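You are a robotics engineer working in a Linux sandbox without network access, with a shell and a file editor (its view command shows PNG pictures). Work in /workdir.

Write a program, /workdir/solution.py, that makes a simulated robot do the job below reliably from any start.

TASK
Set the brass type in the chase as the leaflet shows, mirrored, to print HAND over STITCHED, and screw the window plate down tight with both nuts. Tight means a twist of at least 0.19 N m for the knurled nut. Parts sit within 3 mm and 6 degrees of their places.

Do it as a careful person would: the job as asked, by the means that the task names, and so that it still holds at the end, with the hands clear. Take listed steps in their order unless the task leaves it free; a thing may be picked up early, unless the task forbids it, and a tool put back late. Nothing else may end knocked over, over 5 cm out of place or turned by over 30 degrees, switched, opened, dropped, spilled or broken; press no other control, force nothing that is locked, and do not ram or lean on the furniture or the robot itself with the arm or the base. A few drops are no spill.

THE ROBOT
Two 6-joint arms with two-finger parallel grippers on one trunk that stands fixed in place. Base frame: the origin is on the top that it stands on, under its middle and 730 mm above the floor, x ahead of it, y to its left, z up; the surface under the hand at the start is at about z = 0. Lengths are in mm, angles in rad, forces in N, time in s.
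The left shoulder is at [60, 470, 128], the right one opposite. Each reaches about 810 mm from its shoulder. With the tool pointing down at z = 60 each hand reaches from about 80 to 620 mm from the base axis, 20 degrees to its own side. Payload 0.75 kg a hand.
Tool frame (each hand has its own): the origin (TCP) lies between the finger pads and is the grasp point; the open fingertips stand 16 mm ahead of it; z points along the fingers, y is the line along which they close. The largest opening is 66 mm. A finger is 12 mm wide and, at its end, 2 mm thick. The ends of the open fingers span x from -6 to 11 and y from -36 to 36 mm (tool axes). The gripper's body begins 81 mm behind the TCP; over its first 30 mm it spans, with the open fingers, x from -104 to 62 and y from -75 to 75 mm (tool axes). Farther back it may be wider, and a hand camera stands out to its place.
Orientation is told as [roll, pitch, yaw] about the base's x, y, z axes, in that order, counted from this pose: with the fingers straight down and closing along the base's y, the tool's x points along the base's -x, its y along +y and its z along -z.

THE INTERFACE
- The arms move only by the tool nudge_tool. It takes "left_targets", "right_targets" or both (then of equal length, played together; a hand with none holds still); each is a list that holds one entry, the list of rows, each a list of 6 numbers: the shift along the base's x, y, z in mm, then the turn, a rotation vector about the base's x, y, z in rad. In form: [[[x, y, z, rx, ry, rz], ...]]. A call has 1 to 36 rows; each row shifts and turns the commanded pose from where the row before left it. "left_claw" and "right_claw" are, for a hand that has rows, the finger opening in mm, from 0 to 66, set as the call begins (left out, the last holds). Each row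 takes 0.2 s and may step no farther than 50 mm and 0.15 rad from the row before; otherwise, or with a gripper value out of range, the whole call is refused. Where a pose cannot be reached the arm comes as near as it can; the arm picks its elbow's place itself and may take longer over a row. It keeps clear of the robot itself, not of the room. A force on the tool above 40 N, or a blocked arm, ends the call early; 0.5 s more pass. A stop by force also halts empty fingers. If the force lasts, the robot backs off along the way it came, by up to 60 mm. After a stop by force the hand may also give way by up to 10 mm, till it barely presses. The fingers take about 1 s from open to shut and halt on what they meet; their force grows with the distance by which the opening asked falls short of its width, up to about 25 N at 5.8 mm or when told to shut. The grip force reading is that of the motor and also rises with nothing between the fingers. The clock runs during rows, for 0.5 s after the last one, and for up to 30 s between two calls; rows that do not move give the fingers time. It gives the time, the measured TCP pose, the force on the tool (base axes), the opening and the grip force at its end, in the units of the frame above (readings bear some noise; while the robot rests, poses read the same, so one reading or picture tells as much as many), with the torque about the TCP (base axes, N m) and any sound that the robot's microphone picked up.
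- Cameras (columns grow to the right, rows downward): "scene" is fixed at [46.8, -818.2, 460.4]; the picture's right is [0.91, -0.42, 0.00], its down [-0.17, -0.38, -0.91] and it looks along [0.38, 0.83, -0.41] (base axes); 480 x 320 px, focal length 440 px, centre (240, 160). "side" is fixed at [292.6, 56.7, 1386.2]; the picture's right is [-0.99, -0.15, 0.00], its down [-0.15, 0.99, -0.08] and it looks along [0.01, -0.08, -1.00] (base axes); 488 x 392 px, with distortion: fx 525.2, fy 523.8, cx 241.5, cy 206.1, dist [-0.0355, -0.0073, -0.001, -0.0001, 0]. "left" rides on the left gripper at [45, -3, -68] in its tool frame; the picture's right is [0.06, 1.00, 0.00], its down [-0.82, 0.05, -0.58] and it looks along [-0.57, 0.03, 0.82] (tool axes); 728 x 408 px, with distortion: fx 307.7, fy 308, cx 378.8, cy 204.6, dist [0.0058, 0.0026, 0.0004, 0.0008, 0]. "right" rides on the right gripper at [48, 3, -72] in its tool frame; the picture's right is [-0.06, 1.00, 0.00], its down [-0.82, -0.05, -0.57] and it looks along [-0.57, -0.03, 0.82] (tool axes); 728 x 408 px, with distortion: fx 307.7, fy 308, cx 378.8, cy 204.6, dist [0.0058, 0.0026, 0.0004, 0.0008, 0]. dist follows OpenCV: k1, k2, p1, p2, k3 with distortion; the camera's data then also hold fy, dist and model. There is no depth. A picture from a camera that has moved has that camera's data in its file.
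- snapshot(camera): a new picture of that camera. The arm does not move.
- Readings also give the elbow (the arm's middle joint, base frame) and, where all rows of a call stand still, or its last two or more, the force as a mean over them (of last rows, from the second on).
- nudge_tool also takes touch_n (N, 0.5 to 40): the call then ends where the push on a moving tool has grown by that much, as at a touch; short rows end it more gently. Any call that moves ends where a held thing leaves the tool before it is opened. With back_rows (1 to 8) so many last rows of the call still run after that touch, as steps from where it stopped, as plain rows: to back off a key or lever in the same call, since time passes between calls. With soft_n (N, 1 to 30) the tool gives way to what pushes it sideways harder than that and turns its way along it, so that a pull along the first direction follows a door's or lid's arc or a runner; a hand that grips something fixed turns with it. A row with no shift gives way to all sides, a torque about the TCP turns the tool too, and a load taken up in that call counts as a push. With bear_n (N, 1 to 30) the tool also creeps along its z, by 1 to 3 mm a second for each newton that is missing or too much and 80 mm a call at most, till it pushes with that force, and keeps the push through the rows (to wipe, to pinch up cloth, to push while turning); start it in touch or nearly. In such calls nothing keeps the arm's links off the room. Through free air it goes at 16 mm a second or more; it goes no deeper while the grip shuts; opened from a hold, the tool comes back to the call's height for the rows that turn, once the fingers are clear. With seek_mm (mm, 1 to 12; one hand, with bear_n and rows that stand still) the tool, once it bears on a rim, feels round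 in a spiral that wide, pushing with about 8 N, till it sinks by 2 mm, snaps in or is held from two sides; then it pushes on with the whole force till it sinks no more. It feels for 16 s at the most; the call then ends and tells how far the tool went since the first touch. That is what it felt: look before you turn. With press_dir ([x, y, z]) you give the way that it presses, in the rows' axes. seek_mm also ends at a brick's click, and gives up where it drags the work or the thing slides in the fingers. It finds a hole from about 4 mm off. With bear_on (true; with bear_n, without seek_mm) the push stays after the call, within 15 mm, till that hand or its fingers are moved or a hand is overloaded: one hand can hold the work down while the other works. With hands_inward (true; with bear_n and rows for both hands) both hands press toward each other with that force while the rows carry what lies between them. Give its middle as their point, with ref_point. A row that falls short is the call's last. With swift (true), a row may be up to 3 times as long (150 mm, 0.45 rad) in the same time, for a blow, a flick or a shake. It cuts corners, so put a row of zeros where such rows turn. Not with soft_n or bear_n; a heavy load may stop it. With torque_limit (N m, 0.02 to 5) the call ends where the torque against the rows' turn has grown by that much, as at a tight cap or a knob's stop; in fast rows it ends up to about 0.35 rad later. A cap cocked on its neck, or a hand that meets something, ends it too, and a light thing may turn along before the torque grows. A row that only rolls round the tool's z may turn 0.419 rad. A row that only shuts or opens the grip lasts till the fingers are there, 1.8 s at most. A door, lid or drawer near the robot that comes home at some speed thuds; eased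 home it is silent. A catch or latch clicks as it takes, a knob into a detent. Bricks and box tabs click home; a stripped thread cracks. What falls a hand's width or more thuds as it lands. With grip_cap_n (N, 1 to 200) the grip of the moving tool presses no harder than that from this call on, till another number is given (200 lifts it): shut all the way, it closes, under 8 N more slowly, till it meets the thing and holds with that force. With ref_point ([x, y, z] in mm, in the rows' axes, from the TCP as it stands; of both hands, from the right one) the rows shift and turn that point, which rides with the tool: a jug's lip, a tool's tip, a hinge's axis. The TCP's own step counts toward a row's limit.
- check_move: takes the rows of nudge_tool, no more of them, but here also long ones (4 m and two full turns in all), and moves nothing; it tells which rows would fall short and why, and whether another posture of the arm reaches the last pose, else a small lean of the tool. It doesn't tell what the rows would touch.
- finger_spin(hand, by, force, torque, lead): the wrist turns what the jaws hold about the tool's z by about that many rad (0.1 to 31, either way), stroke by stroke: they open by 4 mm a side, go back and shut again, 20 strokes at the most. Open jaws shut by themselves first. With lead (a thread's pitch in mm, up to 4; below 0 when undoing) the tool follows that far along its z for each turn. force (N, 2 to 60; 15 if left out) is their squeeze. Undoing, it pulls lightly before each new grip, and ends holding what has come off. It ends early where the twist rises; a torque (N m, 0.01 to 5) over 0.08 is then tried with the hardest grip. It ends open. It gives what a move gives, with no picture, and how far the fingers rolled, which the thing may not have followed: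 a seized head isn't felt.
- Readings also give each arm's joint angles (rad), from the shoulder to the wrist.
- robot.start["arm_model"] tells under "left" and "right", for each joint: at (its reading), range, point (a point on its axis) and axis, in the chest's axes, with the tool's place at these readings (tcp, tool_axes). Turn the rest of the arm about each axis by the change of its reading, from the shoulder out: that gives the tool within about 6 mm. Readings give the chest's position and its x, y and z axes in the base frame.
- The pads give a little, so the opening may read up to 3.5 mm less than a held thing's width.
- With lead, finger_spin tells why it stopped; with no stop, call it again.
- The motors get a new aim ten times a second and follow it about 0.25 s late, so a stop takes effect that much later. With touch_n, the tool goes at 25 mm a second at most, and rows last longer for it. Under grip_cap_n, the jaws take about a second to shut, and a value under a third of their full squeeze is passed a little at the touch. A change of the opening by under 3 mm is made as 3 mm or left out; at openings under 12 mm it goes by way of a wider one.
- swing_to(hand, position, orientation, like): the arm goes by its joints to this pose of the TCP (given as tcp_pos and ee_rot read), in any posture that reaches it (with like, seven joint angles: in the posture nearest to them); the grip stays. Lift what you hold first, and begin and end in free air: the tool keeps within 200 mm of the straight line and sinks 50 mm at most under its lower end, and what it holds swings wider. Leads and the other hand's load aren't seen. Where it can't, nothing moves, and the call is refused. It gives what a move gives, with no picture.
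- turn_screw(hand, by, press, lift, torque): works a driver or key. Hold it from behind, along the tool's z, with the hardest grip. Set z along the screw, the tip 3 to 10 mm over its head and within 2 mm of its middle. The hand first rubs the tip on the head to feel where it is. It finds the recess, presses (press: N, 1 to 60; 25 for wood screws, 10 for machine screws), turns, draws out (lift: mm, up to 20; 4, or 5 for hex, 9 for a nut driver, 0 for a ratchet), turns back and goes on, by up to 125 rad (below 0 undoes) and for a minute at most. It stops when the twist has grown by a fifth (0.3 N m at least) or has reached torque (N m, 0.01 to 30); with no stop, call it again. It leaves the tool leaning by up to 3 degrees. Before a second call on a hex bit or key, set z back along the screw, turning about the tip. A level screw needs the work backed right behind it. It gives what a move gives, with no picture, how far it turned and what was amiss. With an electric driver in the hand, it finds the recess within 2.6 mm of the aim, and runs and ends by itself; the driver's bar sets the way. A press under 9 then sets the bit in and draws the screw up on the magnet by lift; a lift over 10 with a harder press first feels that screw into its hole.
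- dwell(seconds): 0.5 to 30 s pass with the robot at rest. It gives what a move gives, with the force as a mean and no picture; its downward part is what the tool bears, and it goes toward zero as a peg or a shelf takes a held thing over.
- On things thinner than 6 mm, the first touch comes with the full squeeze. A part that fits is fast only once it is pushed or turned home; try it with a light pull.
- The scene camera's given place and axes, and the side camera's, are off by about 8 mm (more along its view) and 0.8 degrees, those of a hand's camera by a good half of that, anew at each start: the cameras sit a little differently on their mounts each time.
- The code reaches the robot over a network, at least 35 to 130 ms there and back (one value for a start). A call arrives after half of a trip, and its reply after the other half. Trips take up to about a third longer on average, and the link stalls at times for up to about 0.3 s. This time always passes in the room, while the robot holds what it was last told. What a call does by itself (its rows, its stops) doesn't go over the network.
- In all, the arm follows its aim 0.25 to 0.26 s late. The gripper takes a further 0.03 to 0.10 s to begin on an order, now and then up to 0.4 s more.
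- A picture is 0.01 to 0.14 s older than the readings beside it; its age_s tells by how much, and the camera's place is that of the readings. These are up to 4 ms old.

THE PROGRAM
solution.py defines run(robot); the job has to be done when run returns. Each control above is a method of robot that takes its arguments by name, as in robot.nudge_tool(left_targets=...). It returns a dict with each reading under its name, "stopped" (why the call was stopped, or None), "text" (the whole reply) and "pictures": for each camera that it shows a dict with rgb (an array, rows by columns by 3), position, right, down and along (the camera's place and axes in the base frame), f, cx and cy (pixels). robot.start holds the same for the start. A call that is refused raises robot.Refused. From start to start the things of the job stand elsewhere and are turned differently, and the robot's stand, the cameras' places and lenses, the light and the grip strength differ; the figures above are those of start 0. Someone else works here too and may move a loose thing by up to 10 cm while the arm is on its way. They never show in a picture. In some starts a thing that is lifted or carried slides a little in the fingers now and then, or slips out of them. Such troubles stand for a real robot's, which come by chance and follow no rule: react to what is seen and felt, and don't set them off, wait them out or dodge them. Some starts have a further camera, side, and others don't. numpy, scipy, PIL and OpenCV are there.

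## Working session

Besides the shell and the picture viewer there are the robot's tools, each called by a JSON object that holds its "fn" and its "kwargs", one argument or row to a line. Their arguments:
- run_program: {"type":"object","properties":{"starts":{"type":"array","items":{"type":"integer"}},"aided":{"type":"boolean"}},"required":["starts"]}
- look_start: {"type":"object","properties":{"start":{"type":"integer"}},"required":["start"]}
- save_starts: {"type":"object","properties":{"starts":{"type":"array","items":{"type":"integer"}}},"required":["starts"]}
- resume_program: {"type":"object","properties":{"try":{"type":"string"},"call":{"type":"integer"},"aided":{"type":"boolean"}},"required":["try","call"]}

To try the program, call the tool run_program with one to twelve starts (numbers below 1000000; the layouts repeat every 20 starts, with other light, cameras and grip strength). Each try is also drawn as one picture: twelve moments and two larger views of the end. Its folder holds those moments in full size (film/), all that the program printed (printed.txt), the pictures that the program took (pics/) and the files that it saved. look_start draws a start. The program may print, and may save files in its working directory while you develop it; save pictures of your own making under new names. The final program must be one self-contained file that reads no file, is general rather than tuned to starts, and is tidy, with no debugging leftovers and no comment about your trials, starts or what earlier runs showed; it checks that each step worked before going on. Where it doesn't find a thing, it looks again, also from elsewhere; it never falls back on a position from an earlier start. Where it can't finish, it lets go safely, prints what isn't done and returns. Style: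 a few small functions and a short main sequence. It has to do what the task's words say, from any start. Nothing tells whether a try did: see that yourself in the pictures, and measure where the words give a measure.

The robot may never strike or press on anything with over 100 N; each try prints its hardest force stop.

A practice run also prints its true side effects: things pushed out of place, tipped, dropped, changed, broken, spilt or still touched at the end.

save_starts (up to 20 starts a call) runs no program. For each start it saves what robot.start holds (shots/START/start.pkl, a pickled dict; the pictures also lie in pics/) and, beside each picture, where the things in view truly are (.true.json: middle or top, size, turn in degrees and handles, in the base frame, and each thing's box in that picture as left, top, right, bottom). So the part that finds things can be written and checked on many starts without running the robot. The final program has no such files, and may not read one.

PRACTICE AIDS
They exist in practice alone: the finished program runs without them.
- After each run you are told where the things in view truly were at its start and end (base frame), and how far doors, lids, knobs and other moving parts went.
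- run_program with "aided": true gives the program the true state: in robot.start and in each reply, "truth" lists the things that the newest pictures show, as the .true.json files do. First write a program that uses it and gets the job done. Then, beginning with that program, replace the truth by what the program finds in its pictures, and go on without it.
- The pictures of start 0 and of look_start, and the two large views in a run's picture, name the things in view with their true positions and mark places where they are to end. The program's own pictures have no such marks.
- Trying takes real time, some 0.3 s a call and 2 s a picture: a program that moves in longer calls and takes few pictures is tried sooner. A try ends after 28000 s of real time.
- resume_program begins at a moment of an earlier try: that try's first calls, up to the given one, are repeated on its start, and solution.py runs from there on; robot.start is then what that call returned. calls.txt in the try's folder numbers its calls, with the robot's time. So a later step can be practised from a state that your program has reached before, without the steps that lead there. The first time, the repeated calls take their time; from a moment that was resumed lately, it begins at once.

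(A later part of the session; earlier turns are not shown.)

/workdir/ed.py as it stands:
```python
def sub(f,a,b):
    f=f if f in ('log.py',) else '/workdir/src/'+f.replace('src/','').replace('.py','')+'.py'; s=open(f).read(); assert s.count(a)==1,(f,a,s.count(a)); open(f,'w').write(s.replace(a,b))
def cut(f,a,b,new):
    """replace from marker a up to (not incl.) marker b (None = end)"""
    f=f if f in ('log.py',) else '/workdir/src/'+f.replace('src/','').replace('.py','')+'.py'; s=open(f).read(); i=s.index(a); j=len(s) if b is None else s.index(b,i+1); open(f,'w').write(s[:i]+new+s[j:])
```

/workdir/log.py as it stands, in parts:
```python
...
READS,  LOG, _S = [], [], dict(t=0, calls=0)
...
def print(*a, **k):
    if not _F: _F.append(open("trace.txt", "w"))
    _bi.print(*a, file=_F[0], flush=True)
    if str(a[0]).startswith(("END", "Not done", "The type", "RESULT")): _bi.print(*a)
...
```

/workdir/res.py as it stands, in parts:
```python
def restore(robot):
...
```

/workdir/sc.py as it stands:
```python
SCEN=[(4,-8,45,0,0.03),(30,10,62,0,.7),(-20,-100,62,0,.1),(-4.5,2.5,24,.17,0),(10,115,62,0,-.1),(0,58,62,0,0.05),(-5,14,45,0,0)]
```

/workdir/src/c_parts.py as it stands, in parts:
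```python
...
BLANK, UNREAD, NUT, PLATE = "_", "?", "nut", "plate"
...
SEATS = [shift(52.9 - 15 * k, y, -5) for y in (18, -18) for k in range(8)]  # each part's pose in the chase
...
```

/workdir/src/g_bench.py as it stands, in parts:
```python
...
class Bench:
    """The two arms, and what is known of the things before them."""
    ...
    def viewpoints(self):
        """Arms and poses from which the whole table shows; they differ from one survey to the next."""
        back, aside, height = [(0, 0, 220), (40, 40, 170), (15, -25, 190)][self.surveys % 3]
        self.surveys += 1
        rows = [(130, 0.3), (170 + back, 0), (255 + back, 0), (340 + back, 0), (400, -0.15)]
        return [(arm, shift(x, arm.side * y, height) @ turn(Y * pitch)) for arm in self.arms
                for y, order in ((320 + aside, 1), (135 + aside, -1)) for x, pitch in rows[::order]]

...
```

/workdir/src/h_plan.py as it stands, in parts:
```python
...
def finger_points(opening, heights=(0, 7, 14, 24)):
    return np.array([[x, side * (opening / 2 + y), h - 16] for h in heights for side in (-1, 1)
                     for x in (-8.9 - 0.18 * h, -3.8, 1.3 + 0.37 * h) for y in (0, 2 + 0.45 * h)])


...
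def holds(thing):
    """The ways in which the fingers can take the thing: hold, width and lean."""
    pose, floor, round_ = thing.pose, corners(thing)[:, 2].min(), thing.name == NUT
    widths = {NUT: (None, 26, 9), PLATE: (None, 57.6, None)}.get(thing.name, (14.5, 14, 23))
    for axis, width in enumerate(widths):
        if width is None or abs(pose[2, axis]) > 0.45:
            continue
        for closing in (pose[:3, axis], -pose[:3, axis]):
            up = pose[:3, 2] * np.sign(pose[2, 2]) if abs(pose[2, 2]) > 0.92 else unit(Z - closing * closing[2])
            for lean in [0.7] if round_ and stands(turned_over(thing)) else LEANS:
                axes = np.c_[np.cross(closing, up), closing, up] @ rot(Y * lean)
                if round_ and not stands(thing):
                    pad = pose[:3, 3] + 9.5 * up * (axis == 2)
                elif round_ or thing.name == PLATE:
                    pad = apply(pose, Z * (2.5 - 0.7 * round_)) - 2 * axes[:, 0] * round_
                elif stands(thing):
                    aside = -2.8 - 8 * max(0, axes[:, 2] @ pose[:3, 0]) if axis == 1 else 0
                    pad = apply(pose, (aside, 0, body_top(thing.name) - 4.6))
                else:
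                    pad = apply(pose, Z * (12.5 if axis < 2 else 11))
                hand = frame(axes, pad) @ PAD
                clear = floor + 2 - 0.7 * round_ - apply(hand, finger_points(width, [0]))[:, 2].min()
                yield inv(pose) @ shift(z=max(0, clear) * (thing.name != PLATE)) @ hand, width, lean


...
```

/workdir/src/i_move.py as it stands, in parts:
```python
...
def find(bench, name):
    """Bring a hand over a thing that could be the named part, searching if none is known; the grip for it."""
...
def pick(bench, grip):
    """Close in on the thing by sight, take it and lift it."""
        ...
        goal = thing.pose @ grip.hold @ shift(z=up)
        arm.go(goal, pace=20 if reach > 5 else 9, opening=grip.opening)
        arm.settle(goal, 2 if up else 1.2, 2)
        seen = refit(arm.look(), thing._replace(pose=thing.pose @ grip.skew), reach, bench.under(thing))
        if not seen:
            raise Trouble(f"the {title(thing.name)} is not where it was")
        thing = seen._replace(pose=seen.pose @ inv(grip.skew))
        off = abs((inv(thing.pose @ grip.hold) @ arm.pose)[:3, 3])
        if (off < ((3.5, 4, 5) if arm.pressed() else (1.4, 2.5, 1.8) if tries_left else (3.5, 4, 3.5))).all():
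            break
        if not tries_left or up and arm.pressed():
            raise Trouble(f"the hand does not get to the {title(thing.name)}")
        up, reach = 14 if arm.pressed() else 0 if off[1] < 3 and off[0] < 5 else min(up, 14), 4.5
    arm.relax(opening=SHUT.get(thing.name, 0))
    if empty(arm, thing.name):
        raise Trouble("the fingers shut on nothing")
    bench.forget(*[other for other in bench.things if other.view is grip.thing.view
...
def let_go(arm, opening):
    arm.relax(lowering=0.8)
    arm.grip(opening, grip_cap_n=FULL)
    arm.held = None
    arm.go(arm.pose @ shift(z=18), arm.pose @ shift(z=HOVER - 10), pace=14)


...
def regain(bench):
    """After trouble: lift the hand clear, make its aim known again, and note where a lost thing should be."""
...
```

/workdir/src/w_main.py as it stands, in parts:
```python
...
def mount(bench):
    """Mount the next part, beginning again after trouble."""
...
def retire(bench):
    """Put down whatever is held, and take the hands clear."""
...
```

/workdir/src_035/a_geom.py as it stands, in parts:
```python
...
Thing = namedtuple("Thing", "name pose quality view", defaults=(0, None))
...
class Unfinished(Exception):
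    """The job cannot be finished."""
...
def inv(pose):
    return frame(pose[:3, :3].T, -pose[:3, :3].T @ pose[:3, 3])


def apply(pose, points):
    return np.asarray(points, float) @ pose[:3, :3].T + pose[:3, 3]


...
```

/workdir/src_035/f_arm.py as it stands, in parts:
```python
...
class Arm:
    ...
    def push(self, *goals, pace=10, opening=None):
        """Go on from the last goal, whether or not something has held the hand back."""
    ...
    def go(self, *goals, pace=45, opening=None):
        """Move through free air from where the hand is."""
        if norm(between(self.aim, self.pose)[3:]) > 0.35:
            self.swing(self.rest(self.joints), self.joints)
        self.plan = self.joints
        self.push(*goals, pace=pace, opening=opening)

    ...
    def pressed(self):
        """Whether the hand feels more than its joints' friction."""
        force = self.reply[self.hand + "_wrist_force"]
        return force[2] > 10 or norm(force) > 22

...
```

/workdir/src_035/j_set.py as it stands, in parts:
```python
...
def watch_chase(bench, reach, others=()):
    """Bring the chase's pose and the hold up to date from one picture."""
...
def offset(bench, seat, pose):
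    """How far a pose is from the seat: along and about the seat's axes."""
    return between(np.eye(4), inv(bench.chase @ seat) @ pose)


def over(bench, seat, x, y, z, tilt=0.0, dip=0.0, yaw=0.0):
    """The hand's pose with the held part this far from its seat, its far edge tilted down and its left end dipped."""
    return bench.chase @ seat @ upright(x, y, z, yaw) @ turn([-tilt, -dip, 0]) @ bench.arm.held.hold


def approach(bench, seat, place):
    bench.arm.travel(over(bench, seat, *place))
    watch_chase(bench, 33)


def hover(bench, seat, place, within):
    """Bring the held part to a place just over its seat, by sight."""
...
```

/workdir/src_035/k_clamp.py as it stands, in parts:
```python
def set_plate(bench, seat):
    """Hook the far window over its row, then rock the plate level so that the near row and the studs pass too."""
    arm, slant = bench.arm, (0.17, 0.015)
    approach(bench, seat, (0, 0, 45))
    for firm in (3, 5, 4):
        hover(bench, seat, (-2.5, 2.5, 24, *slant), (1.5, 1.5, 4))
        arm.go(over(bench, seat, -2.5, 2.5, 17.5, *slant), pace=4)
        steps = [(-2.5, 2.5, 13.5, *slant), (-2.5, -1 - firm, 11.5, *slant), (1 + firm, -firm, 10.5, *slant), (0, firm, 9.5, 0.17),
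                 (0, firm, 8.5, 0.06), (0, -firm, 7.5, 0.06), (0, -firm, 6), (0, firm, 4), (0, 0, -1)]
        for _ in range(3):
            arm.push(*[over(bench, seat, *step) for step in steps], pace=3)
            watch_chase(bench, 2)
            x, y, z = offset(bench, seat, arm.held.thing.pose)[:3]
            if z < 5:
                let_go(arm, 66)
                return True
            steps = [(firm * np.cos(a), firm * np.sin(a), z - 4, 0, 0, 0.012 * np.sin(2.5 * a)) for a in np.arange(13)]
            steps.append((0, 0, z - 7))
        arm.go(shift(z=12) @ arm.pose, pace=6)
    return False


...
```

{"fn": "resume_program", "kwargs": {
  "try": "035_start18",
  "call": 514,
  "aided": true
}}

```text
start 18: the program ran to its end; ended at 843 s after 239 calls; force stops 1, the hardest at 40 N; side effects: none; picture: runs/042_start18/film.png
truly, at the start (base frame, mm): type chase middle [250.0, 38.0, 29.0], turned -92.0 degrees; letter a block middle [365.0, 292.0, 27.0], turned 164.0 degrees; letter c block middle [238.0, 397.0, 12.0], turned -83.0 degrees; letter d block middle [329.0, -52.0, 27.0], turned 85.0 degrees; letter d block middle [389.0, 218.0, 27.0], turned 47.0 degrees; letter e block middle [326.0, 360.0, 27.0], turned 86.0 degrees; letter h block middle [259.0, 296.0, 27.0], turned -154.0 degrees; letter h block middle [338.0, 170.0, 27.0], turned 8.0 degrees; letter i block middle [330.0, 206.0, 27.0], turned -36.0 degrees; letter n block middle [322.0, 53.0, 27.0], turned 8.0 degrees; letter s block middle [215.0, -171.0, 27.0], turned -161.0 degrees; letter t block middle [227.0, -240.0, 27.0], turned -125.0 degrees; letter t block middle [297.0, -291.0, 27.0], turned 155.0 degrees; blank spacing block middle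 [365.0, 65.0, 25.0], turned 15.0 degrees; blank spacing block middle [315.0, -112.0, 25.0], turned -7.0 degrees; lozenge block middle [212.0, -308.0, 27.0], turned 66.0 degrees
truly, at the end (base frame, mm): type chase middle [250.0, 37.0, 29.0], turned -92.0 degrees; letter a block middle [268.0, 28.0, 37.0], turned -92.0 degrees; letter c block middle [233.0, 44.0, 37.0], turned -92.0 degrees; letter d block middle [269.0, 58.0, 37.0], turned -92.0 degrees; letter d block middle [234.0, 90.0, 37.0], turned -93.0 degrees; letter e block middle [234.0, 74.0, 37.0], turned -92.0 degrees; letter h block middle [233.0, 59.0, 37.0], turned 88.0 degrees; letter h block middle [267.0, 13.0, 37.0], turned -92.0 degrees; letter i block middle [231.0, 15.0, 37.0], turned -92.0 degrees; letter n block middle [268.0, 43.0, 37.0], turned -92.0 degrees; letter s block middle [230.0, -15.0, 37.0], turned -92.0 degrees; letter t block middle [231.0, 0.0, 37.0], turned -92.0 degrees; letter t block middle [232.0, 29.0, 37.0], turned -92.0 degrees; blank spacing block middle [270.0, 88.0, 35.0], turned -92.0 degrees; blank spacing block middle [266.0, -17.0, 35.0], turned -92.0 degrees; lozenge block middle [269.0, 73.0, 37.0], turned -92.0 degrees
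RESULT 1 51 LOST ['z14.7 r-1'] stopped in row 10 (left hand): the held thing left the tool;
RESULT 1 0 28.8 ['z13.4 r0', 'z13.4 r0', 'z13.5 r0', 'z13.4 r0', 'z13.5 r0']
RESULT -4 51 28.1 ['z8.9 r-0', 'z9.0 r-0', 'z8.9 r-0', 'z9.0 r-0', 'z9.0 r-0']
RESULT 1 51 28.6 ['z15.7 r-4', 'z15.3 r-4', 'z13.9 r-0', 'z14.0 r-0', 'z14.0 r-0']
RESULT 1 0 28.4 ['z13.4 r-1', 'z13.3 r-0', 'z13.3 r-1', 'z16.0 r-0', 'z16.2 r-0']
RESULT -4 51 27.9 ['z9.5 r-0', 'z9.5 r-0', 'z9.5 r-0', 'z9.6 r-0', 'z9.4 r-0']
RESULT -4 51 LOST ['z9.5 r-0', 'z9.5 r-0', 'z9.5 r-0', 'z9.6 r-0', 'z9.4 r-0'] stopped in row 2 (left hand): the force on the tool passed i
END t=843 calls 168 views 63 real 345 cpu 29 mem 465
```

```bash
cd /workdir && awk '/== plate/{f=1} f' runs/035_start16/trace.txt | head -34 | cut -c1-130; for r in 035_start4 035_start15 035_start32 033_start16; do awk '/== plate/{f=1} /== nut/{f=0} f' runs/$r/trace.txt | grep "^    v\|PLACE" | cut -c1-130; done; for r in runs/03[35]_start*; do echo -n "$(awk '/== plate/{f=1} /== nut/{f=0} f' $r/trace.txt | grep -c '^    v') "; done
```

```text
== plate 16  t=880 view 226 real 1578 cpu 99
  sight v226 plate [275  67  27  90] 0.83 -> plate [260  58  24  87] 0.89
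  pick left skew 0.0 cost 0.90 direct 1 lean None op 66 x [-0.6 -9.6  2.9] z [-0.3  2.9  9.6]
   held v230 op 57.6 off [ 0.1 -0.   0.7 -0.2  0.1 -0.1]
    v231 [-1.4  1.5 32.7  0.2  0.5  0.2] q 0.46 0.95/282 C [ 428.4   22.7   23.1 -108.4] F [-4  3  0]
    v232 [-6.   3.1 30.7 -8.9 -0.5 -0.8] q 0.54 0.85/295 C [ 428.    22.6   20.6 -108. ] F [-1  1 -4]
    v233 [ -5.4  -0.5  15.9 -12.1  -2.    0.2] q 0.56 0.68/277 C [ 427.4   22.2   21.2 -108.1] F [2 0 6]
    v234 [  0.7  -0.2   7.5 -10.7  -3.5   0.1] q 0.24 0.84/238 C [ 427.2   22.    21.9 -108. ] F [ 1  2 14]
    v235 [-2.8 -0.3 11.4 -9.  -2.1  0.1] q 0.28 0.82/236 C [ 428.1   22.    22.8 -107.4] F [-6  7  1]
    v236 [-2.  -0.1 15.4 -3.7  0.2  0.5] q 0.50 0.83/277 C [ 427.9   21.4   22.4 -107.1] F [ 6 -4  8]
    v237 [ 0.1  1.1 15.1  2.2 -1.5  1.2] q 0.31 0.74/210 C [ 428.    21.8   23.1 -108.1] F [ 5 -6  7]
    v238 [ 0.4  0.1 12.5 -2.3 -2.6 -0.6] q 0.34 0.79/228 C [ 428.2   22.1   24.  -107.8] F [ 1 -2 -2]
    v239 [ 0.6 -0.5 11.3  1.4 -1.5 -0.4] q 0.44 0.71/239 C [ 428.6   21.8   25.2 -108. ] F [ 1 -2 -4]
    v240 [-5.1 -1.7 20.4 -5.6 -1.5  0.9] q 0.51 0.74/310 C [ 428.3   22.8   23.2 -107.3] F [ 5 -2  5]
    v241 [-5.2  0.2 13.7 -6.2 -1.6  0.9] q 0.54 0.75/214 C [ 427.8   22.8   22.9 -107.3] F [ 9 -7  7]
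    v242 [-4.8 -0.6 15.7 -8.2 -2.2  1.1] q 0.55 0.66/263 C [ 427.6   22.4   22.5 -107.3] F [ 6 -2  1]
    v243 [-3.4 -0.4 14.7 -8.  -1.3  1.7] q 0.52 0.77/266 C [ 427.3   22.5   22.4 -107.5] F [ 8 -3  8]
    v244 [-3.   0.3 14.  -7.3 -1.6  0.6] q 0.51 0.83/270 C [ 427.3   22.7   22.6 -107.3] F [ 5 -4  9]
    v245 [ 0.4 -0.4 10.2  1.1  1.5  0.4] q 0.49 0.77/278 C [ 427.4   21.7   23.9 -107.9] F [ 3 -4  7]
    v246 [ 0.6 -0.5 10.2  0.3  1.   0. ] q 0.64 0.86/299 C [ 427.4   22.1   23.4 -108.2] F [ 0  2 18]
    v247 [ 0.4 -0.6 10.3  0.6  1.6  0. ] q 0.55 0.87/287 C [ 427.6   21.3   23.  -108.5] F [-2  2 17]
    v248 [-1.8 -0.1 16.3 -8.9 -0.5 -0.2] q 0.54 0.78/308 C [ 427.7   21.2   21.  -107.7] F [ 6 -4  3]
    v249 [ -1.8   0.7  15.2 -10.2  -1.7   0.3] q 0.56 0.71/285 C [ 427.4   21.5   20.7 -107.8] F [ 5 -3  7]
    v250 [-2.   0.4 15.1 -9.7 -1.6  0.2] q 0.54 0.73/294 C [ 427.4   21.4   20.6 -107.8] F [ 6 -4  7]
    v251 [-2.5 -0.1 15.8 -9.4 -1.2  0.2] q 0.56 0.69/275 C [ 427.7   21.1   20.9 -107.8] F [-2  2 -1]
    v252 [-2.2  0.4 14.9 -9.5 -1.6  0.4] q 0.56 0.73/290 C [ 427.5   21.6   20.7 -107.9] F [ 7 -3 10]
    v253 [ 0.9 -0.6 10.2 -0.   0.5 -0.1] q 0.45 0.77/216 C [ 427.2   21.4   22.6 -108.7] F [ 4 -6  6]
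    v254 [ 0.8 -0.3 10.9  0.6  0.2 -0.2] q 0.54 0.85/239 C [ 426.9   21.2   22.5 -108.6] F [-8  8 14]
    v255 [-0.1 -0.4 11.2  1.   0.1 -0. ] q 0.55 0.89/249 C [ 427.1   20.9   21.8 -108.7] F [-2  1 11]
  ASIDE v256 plate [256  53  25 -93] 1.00
  sight v257 plate [256  53  25 -93] 1.00 -> plate [262  55  25 -93] 0.90
  pick left skew 0.0 cost 0.63 direct 1 lean None op 66 x [-0.7 -9.5  2.9] z [-0.3  2.9  9.6]
   held v260 op 57.6 off [-0.1 -0.1 -1.7  0.1  0.1 -0.1]
   TROUBLE the chase is not where it was
    v281 [-4.1  0.4 40.6  0.3  0.3  0.2] q 0.43 0.70/295 C [259.   45.   26.2 -91.9] F [-1 -1  1]
    v282 [-4.1  4.9 24.8 -9.5 -1.   0.2] q 0.52 0.98/226 C [256.9  46.3  23.4 -92. ] F [ 2 -7 -2]
    v283 [ -3.3   2.2  22.3 -10.   -0.7  -0. ] q 0.50 0.72/290 C [256.9  46.5  23.8 -91.9] F [0 1 1]
    v284 [-1.   0.8 -0.3  1.2 -0.6 -0.1] q 0.43 0.80/338 C [255.9  44.2  26.5 -92.2] F [ 1 -4 15]
    v285 None q 0.00 0.77/392 C [260.1  45.5  26.4 -91.7] F [ 0  0 -4]
   IN PLACE True [-0.5  0.1  0.4  0.4  0.4 -0. ] q 0.66/197
    v201 [ 0.  -6.7 60.6  0.5 -0.8  0.6] q 0.48 0.73/249 C [335.6  12.7  29.5  89. ] F [3 5 1]
    v202 [-2.8  0.5 20.5 -9.8 -0.8 -0.5] q 0.44 0.78/324 C [334.2  13.   31.1  89.7] F [ 4 10 -2]
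    v203 [-1.2  2.1 23.1 -9.5 -1.1  0.3] q 0.46 0.92/330 C [334.   13.1  31.2  89.6] F [ 0 -1 -4]
    v204 [ 2.3 -0.6  4.4  7.1  0.7  0.3] q 0.58 0.83/325 C [333.8  12.1  29.6  89.4] F [ -7 -12   2]
    v205 None q 0.00 0.81/382 C [335.8  13.1  29.5  89.2] F [ 0 -1 -3]
   IN PLACE True [ 0.7 -0.3  0.7  0.4  1.2  0. ] q 0.62/181
    v190 [-1.7 -2.9 38.4  5.9 -2.6 -0.2] q 0.40 0.78/265 C [305.5  18.2  28.1  92.5] F [0 1 1]
    v191 [-5.9  2.1 19.  -9.3 -0.1 -0.7] q 0.50 0.88/299 C [303.6  20.4  31.9  93.2] F [ 3  6 -2]
    v192 [-1.2  3.2 24.2 -9.5 -1.   0.1] q 0.52 0.76/317 C [304.2  20.4  32.   93.1] F [ 1  1 -3]
    v193 [ 1.2 -0.5  1.7  1.2  0.4  0.1] q 0.51 0.83/368 C [303.4  18.6  30.4  92.9] F [ -7 -14   4]
    v194 None q 0.00 0.79/411 C [306.8  18.7  30.4  92.5] F [ 0  0 -1]
   IN PLACE True [ 0.7 -0.7  0.5  0.4  0.3  0.1] q 0.74/192
    v263 [-1.9  1.  47.6 -1.3  6.2 -2.8] q 0.24 0.81/244 C [ 443.3   12.9   29.9 -109.8] F [ 3  3 -1]
    v264 [ 0.9  1.1 18.4 -8.8  0.9 -0.4] q 0.46 0.83/261 C [ 441.9   13.3   29.7 -109.9] F [-3 -3 -1]
    v265 [-0.1  0.  19.2 -8.9  0.9 -0.2] q 0.49 0.82/265 C [ 441.7   12.7   29.5 -109.9] F [-1 -1 -1]
    v266 [ 2.4  0.2 12.9 -8.6  0.3 -0.4] q 0.40 0.71/239 C [ 442.1   13.5   29.6 -109.9] F [3 4 7]
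    v267 [ 0.8 -0.3 20.  -9.5  1.1 -0.6] q 0.45 0.83/304 C [ 442.1   13.2   29.7 -109.8] F [-3 -2 -2]
    v268 [ 0.7  0.  17.8 -9.2  1.7 -0.4] q 0.49 0.77/250 C [ 441.9   12.8   29.8 -109.9] F [-1 -2 -1]
    v269 [-0.6  0.6  3.   0.3 -0.3 -0. ] q 0.63 0.76/312 C [ 441.2   12.6   30.4 -109.6] F [6 5 1]
    v270 None q 0.00 0.74/367 C [ 442.5   11.4   30.4 -109.9] F [-4 -5  0]
   IN PLACE True [ 0.3 -0.4 -0.  -0.8  0.5 -0. ] q 0.81/261
5 4 5 5 9 5 8 4 6 6 7 7 5 5 30 4 4 6 5 6 5 6 4 1 
```

```bash
cd /workdir && cat > /tmp/e.py <<'E'
from ed import *
sub('h_plan','pad = apply(pose, Z * (2.5 - 0.7 * round_)) - 2 * axes[:, 0] * round_','pad = apply(pose, Z * (1.8 if round_ else -1)) - 2 * axes[:, 0] * round_')
sub('i_move','''        if (off < ((3.5, 4, 5) if arm.pressed()''','''        off[2] -= 3 * (thing.name == PLATE and (arm.pressed() or not tries_left))  # it may have no room under it
        if (off < ((3.5, 4, 5) if arm.pressed()''')
cut('k_clamp','''        steps = [(-2.5, 2.5, 13.5''','''            steps = [(firm * np.cos''','''        steps = [(-2.5, 2.5, 13.5, *slant), (-2.5, -1 - firm, 11.5, *slant), (1 + firm, -firm, 10.5, *slant),
                 (0, firm, 9.5, 0.17), (0, firm, 8.5, 0.06), (0, -firm, 7.5, 0.06), (0, -firm, 6), (0, firm, 5), (0, 0, 1)]
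        for _ in range(3):
            arm.push(*[over(bench, seat, *step) for step in steps], pace=3)
            watch_chase(bench, 2)
            z = offset(bench, seat, arm.held.thing.pose)[2]
            tips = apply(inv(bench.chase) @ arm.pose, finger_points(arm.opening, [0]))[:, 2].min()
            if z < 6 or z < 12 and tips < 1.5:  # it slides down the rest of the way
                let_go(arm, 66)
                return True
''')
E
./py /tmp/e.py; sed -n 1,25p src/k_clamp.py
cat > x9.py <<'E'


def drop(bench, x, y, z, tilt, yaw):
    seat = SEATS[bench.count]; _S["seat"] = seat
    for _ in range(4):
        try:
            grip = find(bench, PLATE); pick(bench, grip); arm = bench.arm
            approach(bench, seat, (0, 0, 45))
            if z < 30: hover(bench, seat, (x, y, z, tilt, .015), (1.5, 1.5, 4))
            else: arm.go(over(bench, seat, x, y, z, tilt, 0, yaw), pace=12)
            arm.grip(66); arm.grip(51)
            break
        except Trouble as e:
            print("RESULT harness trouble", e); regain(bench)
    print("RESULT dropped", x, y, z, tilt, yaw, "view", len(LOG))
    regain(bench)


def main(robot):
    bench = restore(robot)
    try:
        for sc in SCEN:
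            if sc: drop(bench, *sc)
            s0 = bench.surveys
            def vp():
                if bench.surveys > s0: raise Unfinished("second survey")
                return Bench.viewpoints(bench)
            bench.viewpoints = vp
            mount(bench)
            print("RESULT recovered, surveys", bench.surveys - s0)
            bench.count -= 1
            bench.things.append(Thing(PLATE, bench.chase @ SEATS[bench.count], 1))
    finally:
        retire(bench)
E
echo 'SCEN=[None,(4,-6,45,0,0.03),(30,10,62,0,.7),(-20,-100,62,0,.1),(-4.5,2.5,24,.17,0),(10,115,62,0,-.1),(0,58,62,0,0.05),(-5,14,45,0,0)]' > sc.py && ./build.sh log.py res.py x9.py sc.py
```

```text
def set_plate(bench, seat):
    """Hook the far window over its row, then rock the plate level so that the near row and the studs pass too."""
    arm, slant = bench.arm, (0.17, 0.015)
    approach(bench, seat, (0, 0, 45))
    for firm in (3, 5, 4):
        hover(bench, seat, (-2.5, 2.5, 24, *slant), (1.5, 1.5, 4))
        arm.go(over(bench, seat, -2.5, 2.5, 17.5, *slant), pace=4)
        steps = [(-2.5, 2.5, 13.5, *slant), (-2.5, -1 - firm, 11.5, *slant), (1 + firm, -firm, 10.5, *slant),
                 (0, firm, 9.5, 0.17), (0, firm, 8.5, 0.06), (0, -firm, 7.5, 0.06), (0, -firm, 6), (0, firm, 5), (0, 0, 1)]
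        for _ in range(3):
            arm.push(*[over(bench, seat, *step) for step in steps], pace=3)
            watch_chase(bench, 2)
            z = offset(bench, seat, arm.held.thing.pose)[2]
            tips = apply(inv(bench.chase) @ arm.pose, finger_points(arm.opening, [0]))[:, 2].min()
            if z < 6 or z < 12 and tips < 1.5:  # it slides down the rest of the way
                let_go(arm, 66)
                return True
            steps = [(firm * np.cos(a), firm * np.sin(a), z - 4, 0, 0, 0.012 * np.sin(2.5 * a)) for a in np.arange(13)]
            steps.append((0, 0, z - 7))
        arm.go(shift(z=12) @ arm.pose, pace=6)
    return False


1902 solution.py
```

{"fn": "resume_program", "kwargs": {
  "try": "035_start18",
  "call": 514,
  "aided": true
}}

```text
start 18: the program ran to its end; ended at 1031 s after 376 calls; force stops 0; side effects: none; picture: runs/043_start18/film.png
truly, at the start (base frame, mm): type chase middle [250.0, 38.0, 29.0], turned -92.0 degrees; letter a block middle [365.0, 292.0, 27.0], turned 164.0 degrees; letter c block middle [238.0, 397.0, 12.0], turned -83.0 degrees; letter d block middle [329.0, -52.0, 27.0], turned 85.0 degrees; letter d block middle [389.0, 218.0, 27.0], turned 47.0 degrees; letter e block middle [326.0, 360.0, 27.0], turned 86.0 degrees; letter h block middle [259.0, 296.0, 27.0], turned -154.0 degrees; letter h block middle [338.0, 170.0, 27.0], turned 8.0 degrees; letter i block middle [330.0, 206.0, 27.0], turned -36.0 degrees; letter n block middle [322.0, 53.0, 27.0], turned 8.0 degrees; letter s block middle [215.0, -171.0, 27.0], turned -161.0 degrees; letter t block middle [227.0, -240.0, 27.0], turned -125.0 degrees; letter t block middle [297.0, -291.0, 27.0],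 turned 155.0 degrees; blank spacing block middle [365.0, 65.0, 25.0], turned 15.0 degrees; blank spacing block middle [315.0, -112.0, 25.0], turned -7.0 degrees; lozenge block middle [212.0, -308.0, 27.0], turned 66.0 degrees
truly, at the end (base frame, mm): type chase middle [250.0, 37.0, 29.0], turned -92.0 degrees; letter a block middle [268.0, 29.0, 37.0], turned -92.0 degrees; letter c block middle [232.0, 44.0, 37.0], turned -92.0 degrees; letter d block middle [269.0, 59.0, 37.0], turned -92.0 degrees; letter d block middle [234.0, 90.0, 37.0], turned -92.0 degrees; letter e block middle [233.0, 74.0, 37.0], turned -92.0 degrees; letter h block middle [233.0, 59.0, 37.0], turned 88.0 degrees; letter h block middle [267.0, 14.0, 37.0], turned -92.0 degrees; letter i block middle [231.0, 14.0, 37.0], turned -92.0 degrees; letter n block middle [268.0, 44.0, 37.0], turned -92.0 degrees; letter s block middle [230.0, -16.0, 37.0], turned -92.0 degrees; letter t block middle [231.0, -1.0, 37.0], turned -92.0 degrees; letter t block middle [232.0, 29.0, 37.0], turned -92.0 degrees; blank spacing block middle [270.0, 89.0, 35.0], turned -92.0 degrees; blank spacing block middle [266.0, -15.0, 35.0], turned -92.0 degrees; lozenge block middle [269.0, 74.0, 37.0], turned -92.0 degrees
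RESULT recovered, surveys 0
RESULT dropped 4 -6 45 0 0.03 view 14
RESULT recovered, surveys 0
RESULT harness trouble stopped in row 5 (left hand): the held thing left the tool; the commanded pose is now the measured one
RESULT dropped 30 10 62 0 0.7 view 34
RESULT recovered, surveys 0
RESULT dropped -20 -100 62 0 0.1 view 48
RESULT recovered, surveys 0
RESULT dropped -4.5 2.5 24 0.17 0 view 63
RESULT recovered, surveys 0
RESULT dropped 10 115 62 0 -0.1 view 78
RESULT recovered, surveys 0
RESULT dropped 0 58 62 0 0.05 view 91
RESULT recovered, surveys 0
RESULT dropped -5 14 45 0 0 view 106
RESULT recovered, surveys 0
END t=1031 calls 240 views 114 real 705 cpu 117 mem 490
```

```bash
cd /workdir; grep -v "None q\|force" runs/043_start18/trace.txt | cut -c1-120 | head -150
```

```text
restored 16 left ['nut [111 321  20   2] 1.02', 'nut [ 144 -264   31  179] 0.99', 'plate [150  49  34  90] 0.90', 'nut~0
== plate 16  t=586 view 0 real 1 cpu 1
  sight v0 plate [150  49  34  90] 0.90 -> plate [150  45  33  90] 0.91
  pick left skew 0.0 cost 0.02 direct 1 lean None op 66 x [  0. -10.   0.] z [ 0.1  0.  10. ]
   held v3 op 57.4 off [-2.7  0.7  0.6 -4.7 -0.1 -0.1]
    v4 [-3.1  1.2 41.5 -1.9 -0.1 -0.1] q 0.33 0.82/286 C [249.4  39.   32.3 -90. ] F [-1  0  1]
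    v5 [ -5.1   2.7  23.  -12.5  -0.8   0.2] q 0.53 0.69/273 C [249.4  39.   32.7 -90. ] F [-4  6 -2]
    v6 [-2.5  1.7 22.  -9.5 -0.8  0.1] q 0.47 0.81/322 C [249.3  39.2  33.4 -90. ] F [ 4 -6 -2]
    v7 [ 0.5  0.7  5.6  0.2 -2.6 -0.1] q 0.59 0.85/319 C [249.3  39.6  32.7 -89.8] F [ 1 -1 14]
   IN PLACE True [ 0.8  0.6  1.  -0.3  1.3 -0.4] q 0.65/184
RESULT recovered, surveys 0
  sight v9 plate [249  39  36 -90] 1.00 -> plate [250  38  37 -90] 0.82
  pick left skew 0.0 cost 6.03 direct 1 lean None op 66 x [ -0. -10.  -0.] z [ 0.2 -0.  10. ]
   held v12 op 57.4 off [-1.8  0.2  4.9 -1.9 -0.   0.1]
    v13 [-1.5 -3.6 40.4  1.   0.   0.2] q 0.43 0.86/281 C [249.3  39.7  32.6 -89.9] F [ 0 -1  1]
RESULT dropped 4 -6 45 0 0.03 view 14
   TROUBLE None
== plate 16  t=630 view 14 real 70 cpu 9
  sight v14 plate [245  33  16 -88] 0.00 -> plate [243  36  54 -88] 0.78
  pick left skew 0.0 cost 3.99 direct 1 lean None op 66 x [  0.3 -10.    0. ] z [ 0.1  0.  10. ]
   held v17 op 57.4 off [-0.7  0.2 -0.3 -1.9 -0.1  0.1]
    v18 [-0.4 -0.  39.9  0.3 -0.1  0. ] q 0.44 0.60/245 C [249.4  39.5  32.2 -89.9] F [0 0 1]
    v19 [ 0.2  1.1 24.6 -9.6 -1.6 -0.3] q 0.50 0.76/314 C [249.6  39.   33.6 -90. ] F [ 0 -1 -4]
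    v20 [ -1.5   1.5  22.4 -10.2  -1.1  -0.1] q 0.51 0.75/301 C [249.6  39.3  33.8 -90. ] F [ 2 -4 -3]
    v21 [ 1.1  0.1  5.6  0.2 -1.4 -0.1] q 0.59 0.84/305 C [249.4  39.5  32.7 -89.8] F [ 0  1 16]
   IN PLACE True [ 1.1  0.2  1.   0.2  1.3 -0.2] q 0.63/186
RESULT recovered, surveys 0
  sight v23 plate [249  39  36 -90] 1.00 -> plate [249  38  37 -90] 0.79
  pick left skew 0.0 cost 6.03 direct 1 lean None op 66 x [  0. -10.   0.] z [ 0.2  0.  10. ]
RESULT harness trouble stopped in row 5 (left hand): the held thing left the tool; the commanded pose is now the measure
   TROUBLE None
  sight v26 plate [252  36  16 -90] 0.00 -> plate [250  44  35 -90] 0.87
  sight v27 plate [250  44  35 -90] 0.87 -> plate [250  40  36 -90] 0.95
  pick left skew 0.0 cost 6.38 direct 1 lean None op 66 x [ 0.1 -9.4  3.5] z [0.1 3.5 9.4]
   held v32 op 57.4 off [ 2.1 -0.1  5.4  0.1 -1.  -0. ]
    v33 [-0.5  0.8 43.4 -0.2  0.   0.2] q 0.51 0.87/302 C [248.3  39.3  32.2 -89.8] F [ 0 -2  1]
RESULT dropped 30 10 62 0 0.7 view 34
   TROUBLE None
== plate 16  t=718 view 34 real 192 cpu 31
  sight v34 plate [259   8  16 -50] 0.00 -> plate [257   9  55 -50] 0.86
  pick left skew 0.0 cost 6.01 direct 1 lean None op 66 x [ 6.5 -7.6 -0.1] z [ 0.1 -0.  10. ]
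   held v37 op 57.4 off [-0.   0.1  3.5 -0.8 -0.9  0. ]
    v38 [-0.7 -0.8 40.9 -1.2 -0.2 -0.2] q 0.44 0.86/280 C [248.9  39.8  32.2 -89.8] F [ 0 -1  1]
    v39 [-4.6  1.5 23.2 -9.7 -1.6  0.2] q 0.53 0.82/353 C [249.   39.5  33.3 -89.8] F [ 3 -6 -2]
    v40 [-1.7  2.  23.7 -9.3 -0.9 -0.1] q 0.47 0.88/344 C [248.9  39.5  33.7 -89.8] F [ 1 -1 -4]
    v41 [-0.2  0.8  0.2  0.6 -0.4 -0. ] q 0.69 0.84/339 C [249.1  39.7  32.8 -89.8] F [ 2 -2 11]
   IN PLACE True [-0.1  0.7  0.6  0.   0.7 -0.1] q 0.71/183
RESULT recovered, surveys 0
  sight v43 plate [249  40  37 -90] 1.00 -> plate [250  40  37 -90] 0.89
  pick left skew 0.0 cost 6.03 direct 1 lean None op 66 x [  0. -10.  -0.] z [ 0.2 -0.  10. ]
   held v46 op 57.4 off [ 0.3  0.1  5.5 -1.9 -0.   0.4]
    v47 [-2.5 -2.4 39.5  0.3 -1.2 -0.1] q 0.39 0.85/280 C [248.8  39.8  32.7 -90. ] F [ 0 -1  1]
RESULT dropped -20 -100 62 0 0.1 view 48
   TROUBLE None
== plate 16  t=772 view 48 real 283 cpu 48
  sight v48 plate [149  58  16 -84] 0.00 -> plate [133  64  34 -76] 0.87
  pick left skew 0.0 cost 0.01 direct 1 lean None op 66 x [ 2.4 -9.7 -0. ] z [ 0.1  0.  10. ]
   held v51 op 57.4 off [ 0.4 -0.   0.6 -0.3 -0.1  0.1]
    v52 [ 0.7 -2.3 40.4 -0.4  0.2  0.1] q 0.44 0.88/281 C [249.1  39.9  32.5 -89.9] F [ 0 -1  1]
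    v53 [ -2.9   1.5  22.1 -10.6  -1.2  -0.3] q 0.52 0.79/348 C [249.4  39.5  33.4 -90. ] F [ 0  0 -5]
    v54 [ 1.   0.8  4.4  0.9 -0.9 -0.1] q 0.56 0.90/351 C [248.9  39.9  32.8 -89.8] F [ 1 -1 15]
   IN PLACE True [ 0.3  0.5  0.6 -0.2  0.9 -0.2] q 0.63/182
RESULT recovered, surveys 0
  sight v56 plate [249  40  37 -90] 1.00 -> plate [249  39  37 -90] 0.79
  pick left skew 0.0 cost 6.03 direct 1 lean None op 66 x [ -0. -10.  -0.] z [ 0.2 -0.  10. ]
   held v59 op 57.4 off [-0.8  0.1  4.6 -1.3  0.   0.4]
    v60 [-0.2 -2.3 40.   1.  -0.1  0.2] q 0.44 0.78/256 C [248.9  39.8  32.3 -89.8] F [ 1 -1  1]
    v61 [ -6.   -0.1  22.  -10.1  -1.2   0.1] q 0.44 0.84/361 C [249.1  39.7  33.4 -89.9] F [ 3 -3 -3]
    v62 [-4.   1.4 23.9 -9.8 -0.7  0.3] q 0.50 0.78/349 C [249.6  39.5  33.6 -89.9] F [ 0  0 -4]
RESULT dropped -4.5 2.5 24 0.17 0 view 63
   TROUBLE None
== plate 16  t=828 view 63 real 375 cpu 64
  sight v63 plate [256  40  16 -89] 0.00 -> plate [251  44  51 -89] 0.84
  pick left skew 0.0 cost 0.17 direct 1 lean None op 66 x [  0.1 -10.    0.2] z [ 0.9  0.2 10. ]
   held v67 op 57.4 off [-1.1  0.  -0.7 -0.6 -0.1  0.1]
    v68 [-1.   0.7 42.5 -0.3 -0.4 -0. ] q 0.46 0.72/310 C [249.1  40.   32.7 -89.8] F [ 2 -1  1]
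    v69 [-3.1  0.9 24.  -9.2 -1.4 -0. ] q 0.50 0.82/360 C [249.4  39.5  33.4 -89.8] F [ 4 -5 -1]
    v70 [-2.   2.4 21.9 -9.7 -1.  -0.1] q 0.53 0.91/331 C [249.3  39.5  33.7 -89.9] F [-3  6 -2]
    v71 [ 0.8  0.8  5.1  0.6  1.6 -0.1] q 0.66 0.84/336 C [249.5  39.7  33.  -89.8] F [ 1  0 10]
   IN PLACE True [ 0.9  0.8  0.7 -0.   0.8 -0. ] q 0.74/181
RESULT recovered, surveys 0
  sight v73 plate [249  40  37 -90] 1.00 -> plate [250  39  37 -90] 0.93
  pick left skew 0.0 cost 6.03 direct 1 lean None op 66 x [  0. -10.   0.] z [ 0.2  0.  10. ]
   held v76 op 57.4 off [ 1.2  0.2  4.9 -1.6 -0.5  0.1]
    v77 [ 0.8 -2.1 48.   0.9 -0.8  0.4] q 0.44 0.74/293 C [248.8  39.9  32.4 -90. ] F [ 4 -6 -2]
RESULT dropped 10 115 62 0 -0.1 view 78
   TROUBLE None
== plate 16  t=881 view 78 real 461 cpu 76
  sight v78 plate [366  24  16 -96] 0.00 -> plate [363  30  22 -96] 0.90
  pick left skew 0.0 cost 0.03 direct 1 lean None op 66 x [ -1.  -10.    0.1] z [ 0.2  0.1 10. ]
   held v81 op 57.4 off [-0.6 -0.   3.5 -0.3 -0.3  0.2]
    v82 [-3.1 -1.  37.9 -0.8  0.3 -0.3] q 0.43 0.77/268 C [249.3  40.   32.6 -90. ] F [ 1 -2  0]
    v83 [-3.9  2.  20.7 -9.5 -1.1 -0.3] q 0.53 0.89/303 C [249.4  39.4  33.4 -90. ] F [-3  6 -2]
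    v84 [ 0.2  0.2  0.9 -0.  -0.2 -0.2] q 0.57 0.84/341 C [249.5  40.2  32.8 -89.7] F [ 0 -2 12]
   IN PLACE True [ 0.7  0.5  0.6  0.4  1.1 -0.3] q 0.63/184
RESULT recovered, surveys 0
  sight v86 plate [249  40  37 -90] 1.00 -> plate [250  40  37 -90] 0.80
  pick left skew 0.0 cost 6.03 direct 1 lean None op 66 x [ -0. -10.   0.] z [ 0.2  0.  10. ]
   held v89 op 57.4 off [ 1.8  0.4  5.5 -0.1  0.7 -0.4]
    v90 [-1.1 -0.7 40.9  1.1  0.6 -0.4] q 0.46 0.66/226 C [249.   39.7  32.1 -89.7] F [ 0 -2  1]
RESULT dropped 0 58 62 0 0.05 view 91
   TROUBLE None
== plate 16  t=934 view 91 real 547 cpu 91
  sight v91 plate [311  36  16 -87] 0.00 -> plate [314  42  29 -90] 0.98
  pick left skew 0.0 cost 4.26 direct 1 lean None op 66 x [  0.1 -10.    0. ] z [3.  0.  9.5]
   held v94 op 57.4 off [ 0.5  0.2  3.8 -0.1 -0.7  0. ]
    v95 [-0.4 -1.9 35.7 -0.8  0.4 -0.3] q 0.43 0.71/235 C [248.9  40.1  32.1 -89.7] F [ 2 -2  0]
    v96 [ -2.5  -0.2  22.6 -10.6  -1.7   0.4] q 0.45 0.80/334 C [249.1  39.9  33.5 -89.8] F [ 3 -7 -2]
    v97 [-2.9  0.8 22.2 -9.8 -0.8  0.1] q 0.47 0.84/317 C [249.4  40.1  33.6 -89.9] F [ 4 -7 -1]
    v98 [-2.3  1.9 25.3 -9.7 -1.   0. ] q 0.47 0.81/323 C [249.4  39.9  33.3 -89.8] F [ 0 -1 -4]
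    v99 [ 0.1  0.2  1.6  2.2 -0.5 -0. ] q 0.60 0.80/317 C [249.4  40.6  32.9 -89.7] F [ 3 -4 12]
   IN PLACE True [ 0.7  0.3  0.6  0.1  1.2 -0.3] q 0.64/184
RESULT recovered, surveys 0
  sight v101 plate [249  40  37 -90] 1.00 -> plate [250  40  37 -90] 0.78
  pick left skew 0.0 cost 6.03 direct 1 lean None op 66 x [  0. -10.  -0.] z [ 0.2 -0.  10. ]
   held v104 op 57.4 off [ 2.1  0.3  4.9 -0.   0.5  0.1]
    v105 [-0.6 -1.7 41.9  1.2  0.6 -0.4] q 0.44 0.55/209 C [249.   39.9  31.8 -89.6] F [0 1 0]
RESULT dropped -5 14 45 0 0 view 106
   TROUBLE None
== plate 16  t=992 view 106 real 643 cpu 106
  sight v106 plate [267  40  16 -90] 0.00 -> plate [265  45  55 -89] 0.80
  pick left skew 0.0 cost 6.02 direct 1 lean None op 66 x [  0.1 -10.    0. ] z [ 0.1  0.  10. ]
   held v109 op 57.4 off [ 0.1 -0.1  3.7  0.3  0.4 -0.1]
    v110 [-1.  -1.2 41.6  0.1  0.8  0. ] q 0.44 0.50/204 C [249.1  39.5  31.5 -89.4] F [ 0 -1  0]
    v111 [ -2.5   2.4  22.9 -10.   -2.    0.1] q 0.50 0.76/270 C [249.3  39.7  33.1 -89.6] F [ 3 -6 -1]
    v112 [ 1.2  0.9  1.2  0.9  0.3 -0.1] q 0.58 0.73/293 C [249.3  40.1  32.7 -89.6] F [ 1 -1 12]
   IN PLACE True [ 1.1  0.6  0.8  0.2  1.5 -0.1] q 0.62/182
RESULT recovered, surveys 0
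   TROUBLE None
END t=1031 calls 240 views 114 real 705 cpu 117 mem 490
```

```bash
cd /workdir && cp -r src src_043; for r in 035_start4 035_start27; do grep -n -B7 -A6 "TROUBLE.*force" runs/$r/trace.txt | cut -c1-170; echo; done; cat runs/035_start*/trace.txt | grep TROUBLE | sed 's/row [0-9]* (\w* hand)//' | cut -c1-70 | sort | uniq -c | sort -rn
```

```text
200-    v203 [-6.7 -4.4  9.3 -6.9  0.2  0. ] q 0.86 0.70/365 C [255.5  46.3  25.4 -92.3] F [ 2 -6  0]
201-    v204 [ 0.7  0.  -1.   0.1  0.3  0. ] q 0.87 0.65/329 C [255.3  45.6  27.3 -92.5] F [ 3 -6  1]
202-    v205 None q 0.00 0.70/586 C [259.9  46.   27.6 -91.9] F [ 0  0 -2]
203-   IN PLACE True [-0.7 -0.4 -1.1 -0.4 -0.3  0. ] q 0.83/129
204-== E 14  t=714 view 206 real 1297 cpu 84
205-  sight v206 ?~-0.2 [ 302  433    7 -169] 0.87 -> ?~-0.2 [ 279  424    6 -171] 0.86
206-  pick left skew 0.0 cost 1.72 direct 1 lean None op 28 x [-1.3  8.4 -5.3] z [-0.8  5.2  8.5]
207:   TROUBLE stopped in row 2 (left hand): the force on the tool passed its limit at 48 N (the readings are from after the stop); the commanded pose is now the measured
208-  sight v209 ?~-0.2 [ 279  424    6 -171] 0.86 -> ?~-0.2 [ 275  423    6 -169] 0.92
209-  pick left skew 0.0 cost 3.77 direct 1 lean None op 28 x [-1.5  8.3 -5.3] z [-1.   5.2  8.5]
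210-   held v212 op 13.8 off [ 1.7  0.1 -0.1 -0.1  1.9  0.5]
211-  ASIDE v213 ? [340  80  25  30] 1.00
212-  sight v214 ? [340  80  25  30] 1.00 -> E [351  92  22  34] 0.94
213-  pick left skew 0.0 cost 0.06 direct 1 lean None op 28 x [8.3 5.6 0.8] z [-0.6 -0.5 10. ]

224-  pick left skew 0.0 cost 0.30 direct 1 lean None op 40 x [10.   0.2 -0.4] z [ 0.4 -0.1 10. ]
225-   held v245 op 23.8 off [-1.2  0.  -1.4 -0.6  0.   0.4]
226-    v246 [ 3.3  5.9 42.7 -0.6 -0.7 90.3] q 0.73 0.73/359 C [244.4  51.3  34.2 -87.7] F [-4 10 -2]
227-    v247 [ 0.2 -1.8 11.5 -0.7  0.3 89.3] q 0.75 0.70/285 C [246.   51.4  34.4 -87.5] F [  3 -10   0]
228-    v248 [ 1.1  0.9 15.7 -0.1 -0.5 89.4] q 0.77 0.81/284 C [245.4  51.6  34.3 -87.5] F [  4 -10   0]
229-    v249 [ 0.1 -0.3  6.1  0.   0.4 89.8] q 0.77 0.69/268 C [246.   51.2  34.2 -87.4] F [ 3 -5 13]
230-    v250 [ 0.5  0.3  9.7  0.2 -0.2 89.6] q 0.73 0.64/275 C [246.   50.9  36.  -87.5] F [ 0  1 -3]
231:   TROUBLE stopped in row 2 (left hand): the force on the tool passed its limit at 40 N (the readings are from after the stop); the commanded pose is now the measured
232-   TROUBLE stopped in row 5 (left hand): the held thing left the tool; the commanded pose is now the measured one
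233-  sight v251 nut [250 -48  15   2] 0.00 -> nut~0.9 [249 -55  40 176] 0.91
234-  sight v252 nut~0.9 [249 -55  40 176] 0.91 -> nut~0.9 [248 -58  47 176] 0.50
235-  pick right skew 0.0 cost 0.20 direct 1 lean None op 40 x [9.9 1.4 0. ] z [ 0.  0. 10.]
236-   held v255 op 24.6 off [-0.4  0.  -0.4 -0.   0.5 -0.2]
237-  ASIDE v257 nut [ 280 -100   19  -30] 1.00

     12    TROUBLE None
      8    TROUBLE stopped in : the held thing left the tool; the commanded po
      7    TROUBLE the chase was not found
      7    TROUBLE the chase is not where it was
      5    TROUBLE the nut has slipped from the fingers
      2    TROUBLE the nut is not where it was
      2    TROUBLE the hand does not get to the blank
      1    TROUBLE the nut is not on its stud
      1    TROUBLE the hand does not get to the lozenge
      1    TROUBLE the blank is not where it was
      1    TROUBLE the S block is not where it was
      1    TROUBLE the N block is not where it was
      1    TROUBLE stopped in : the force on the tool passed its limit at 48 N
      1    TROUBLE stopped in : the force on the tool passed its limit at 40 N
```

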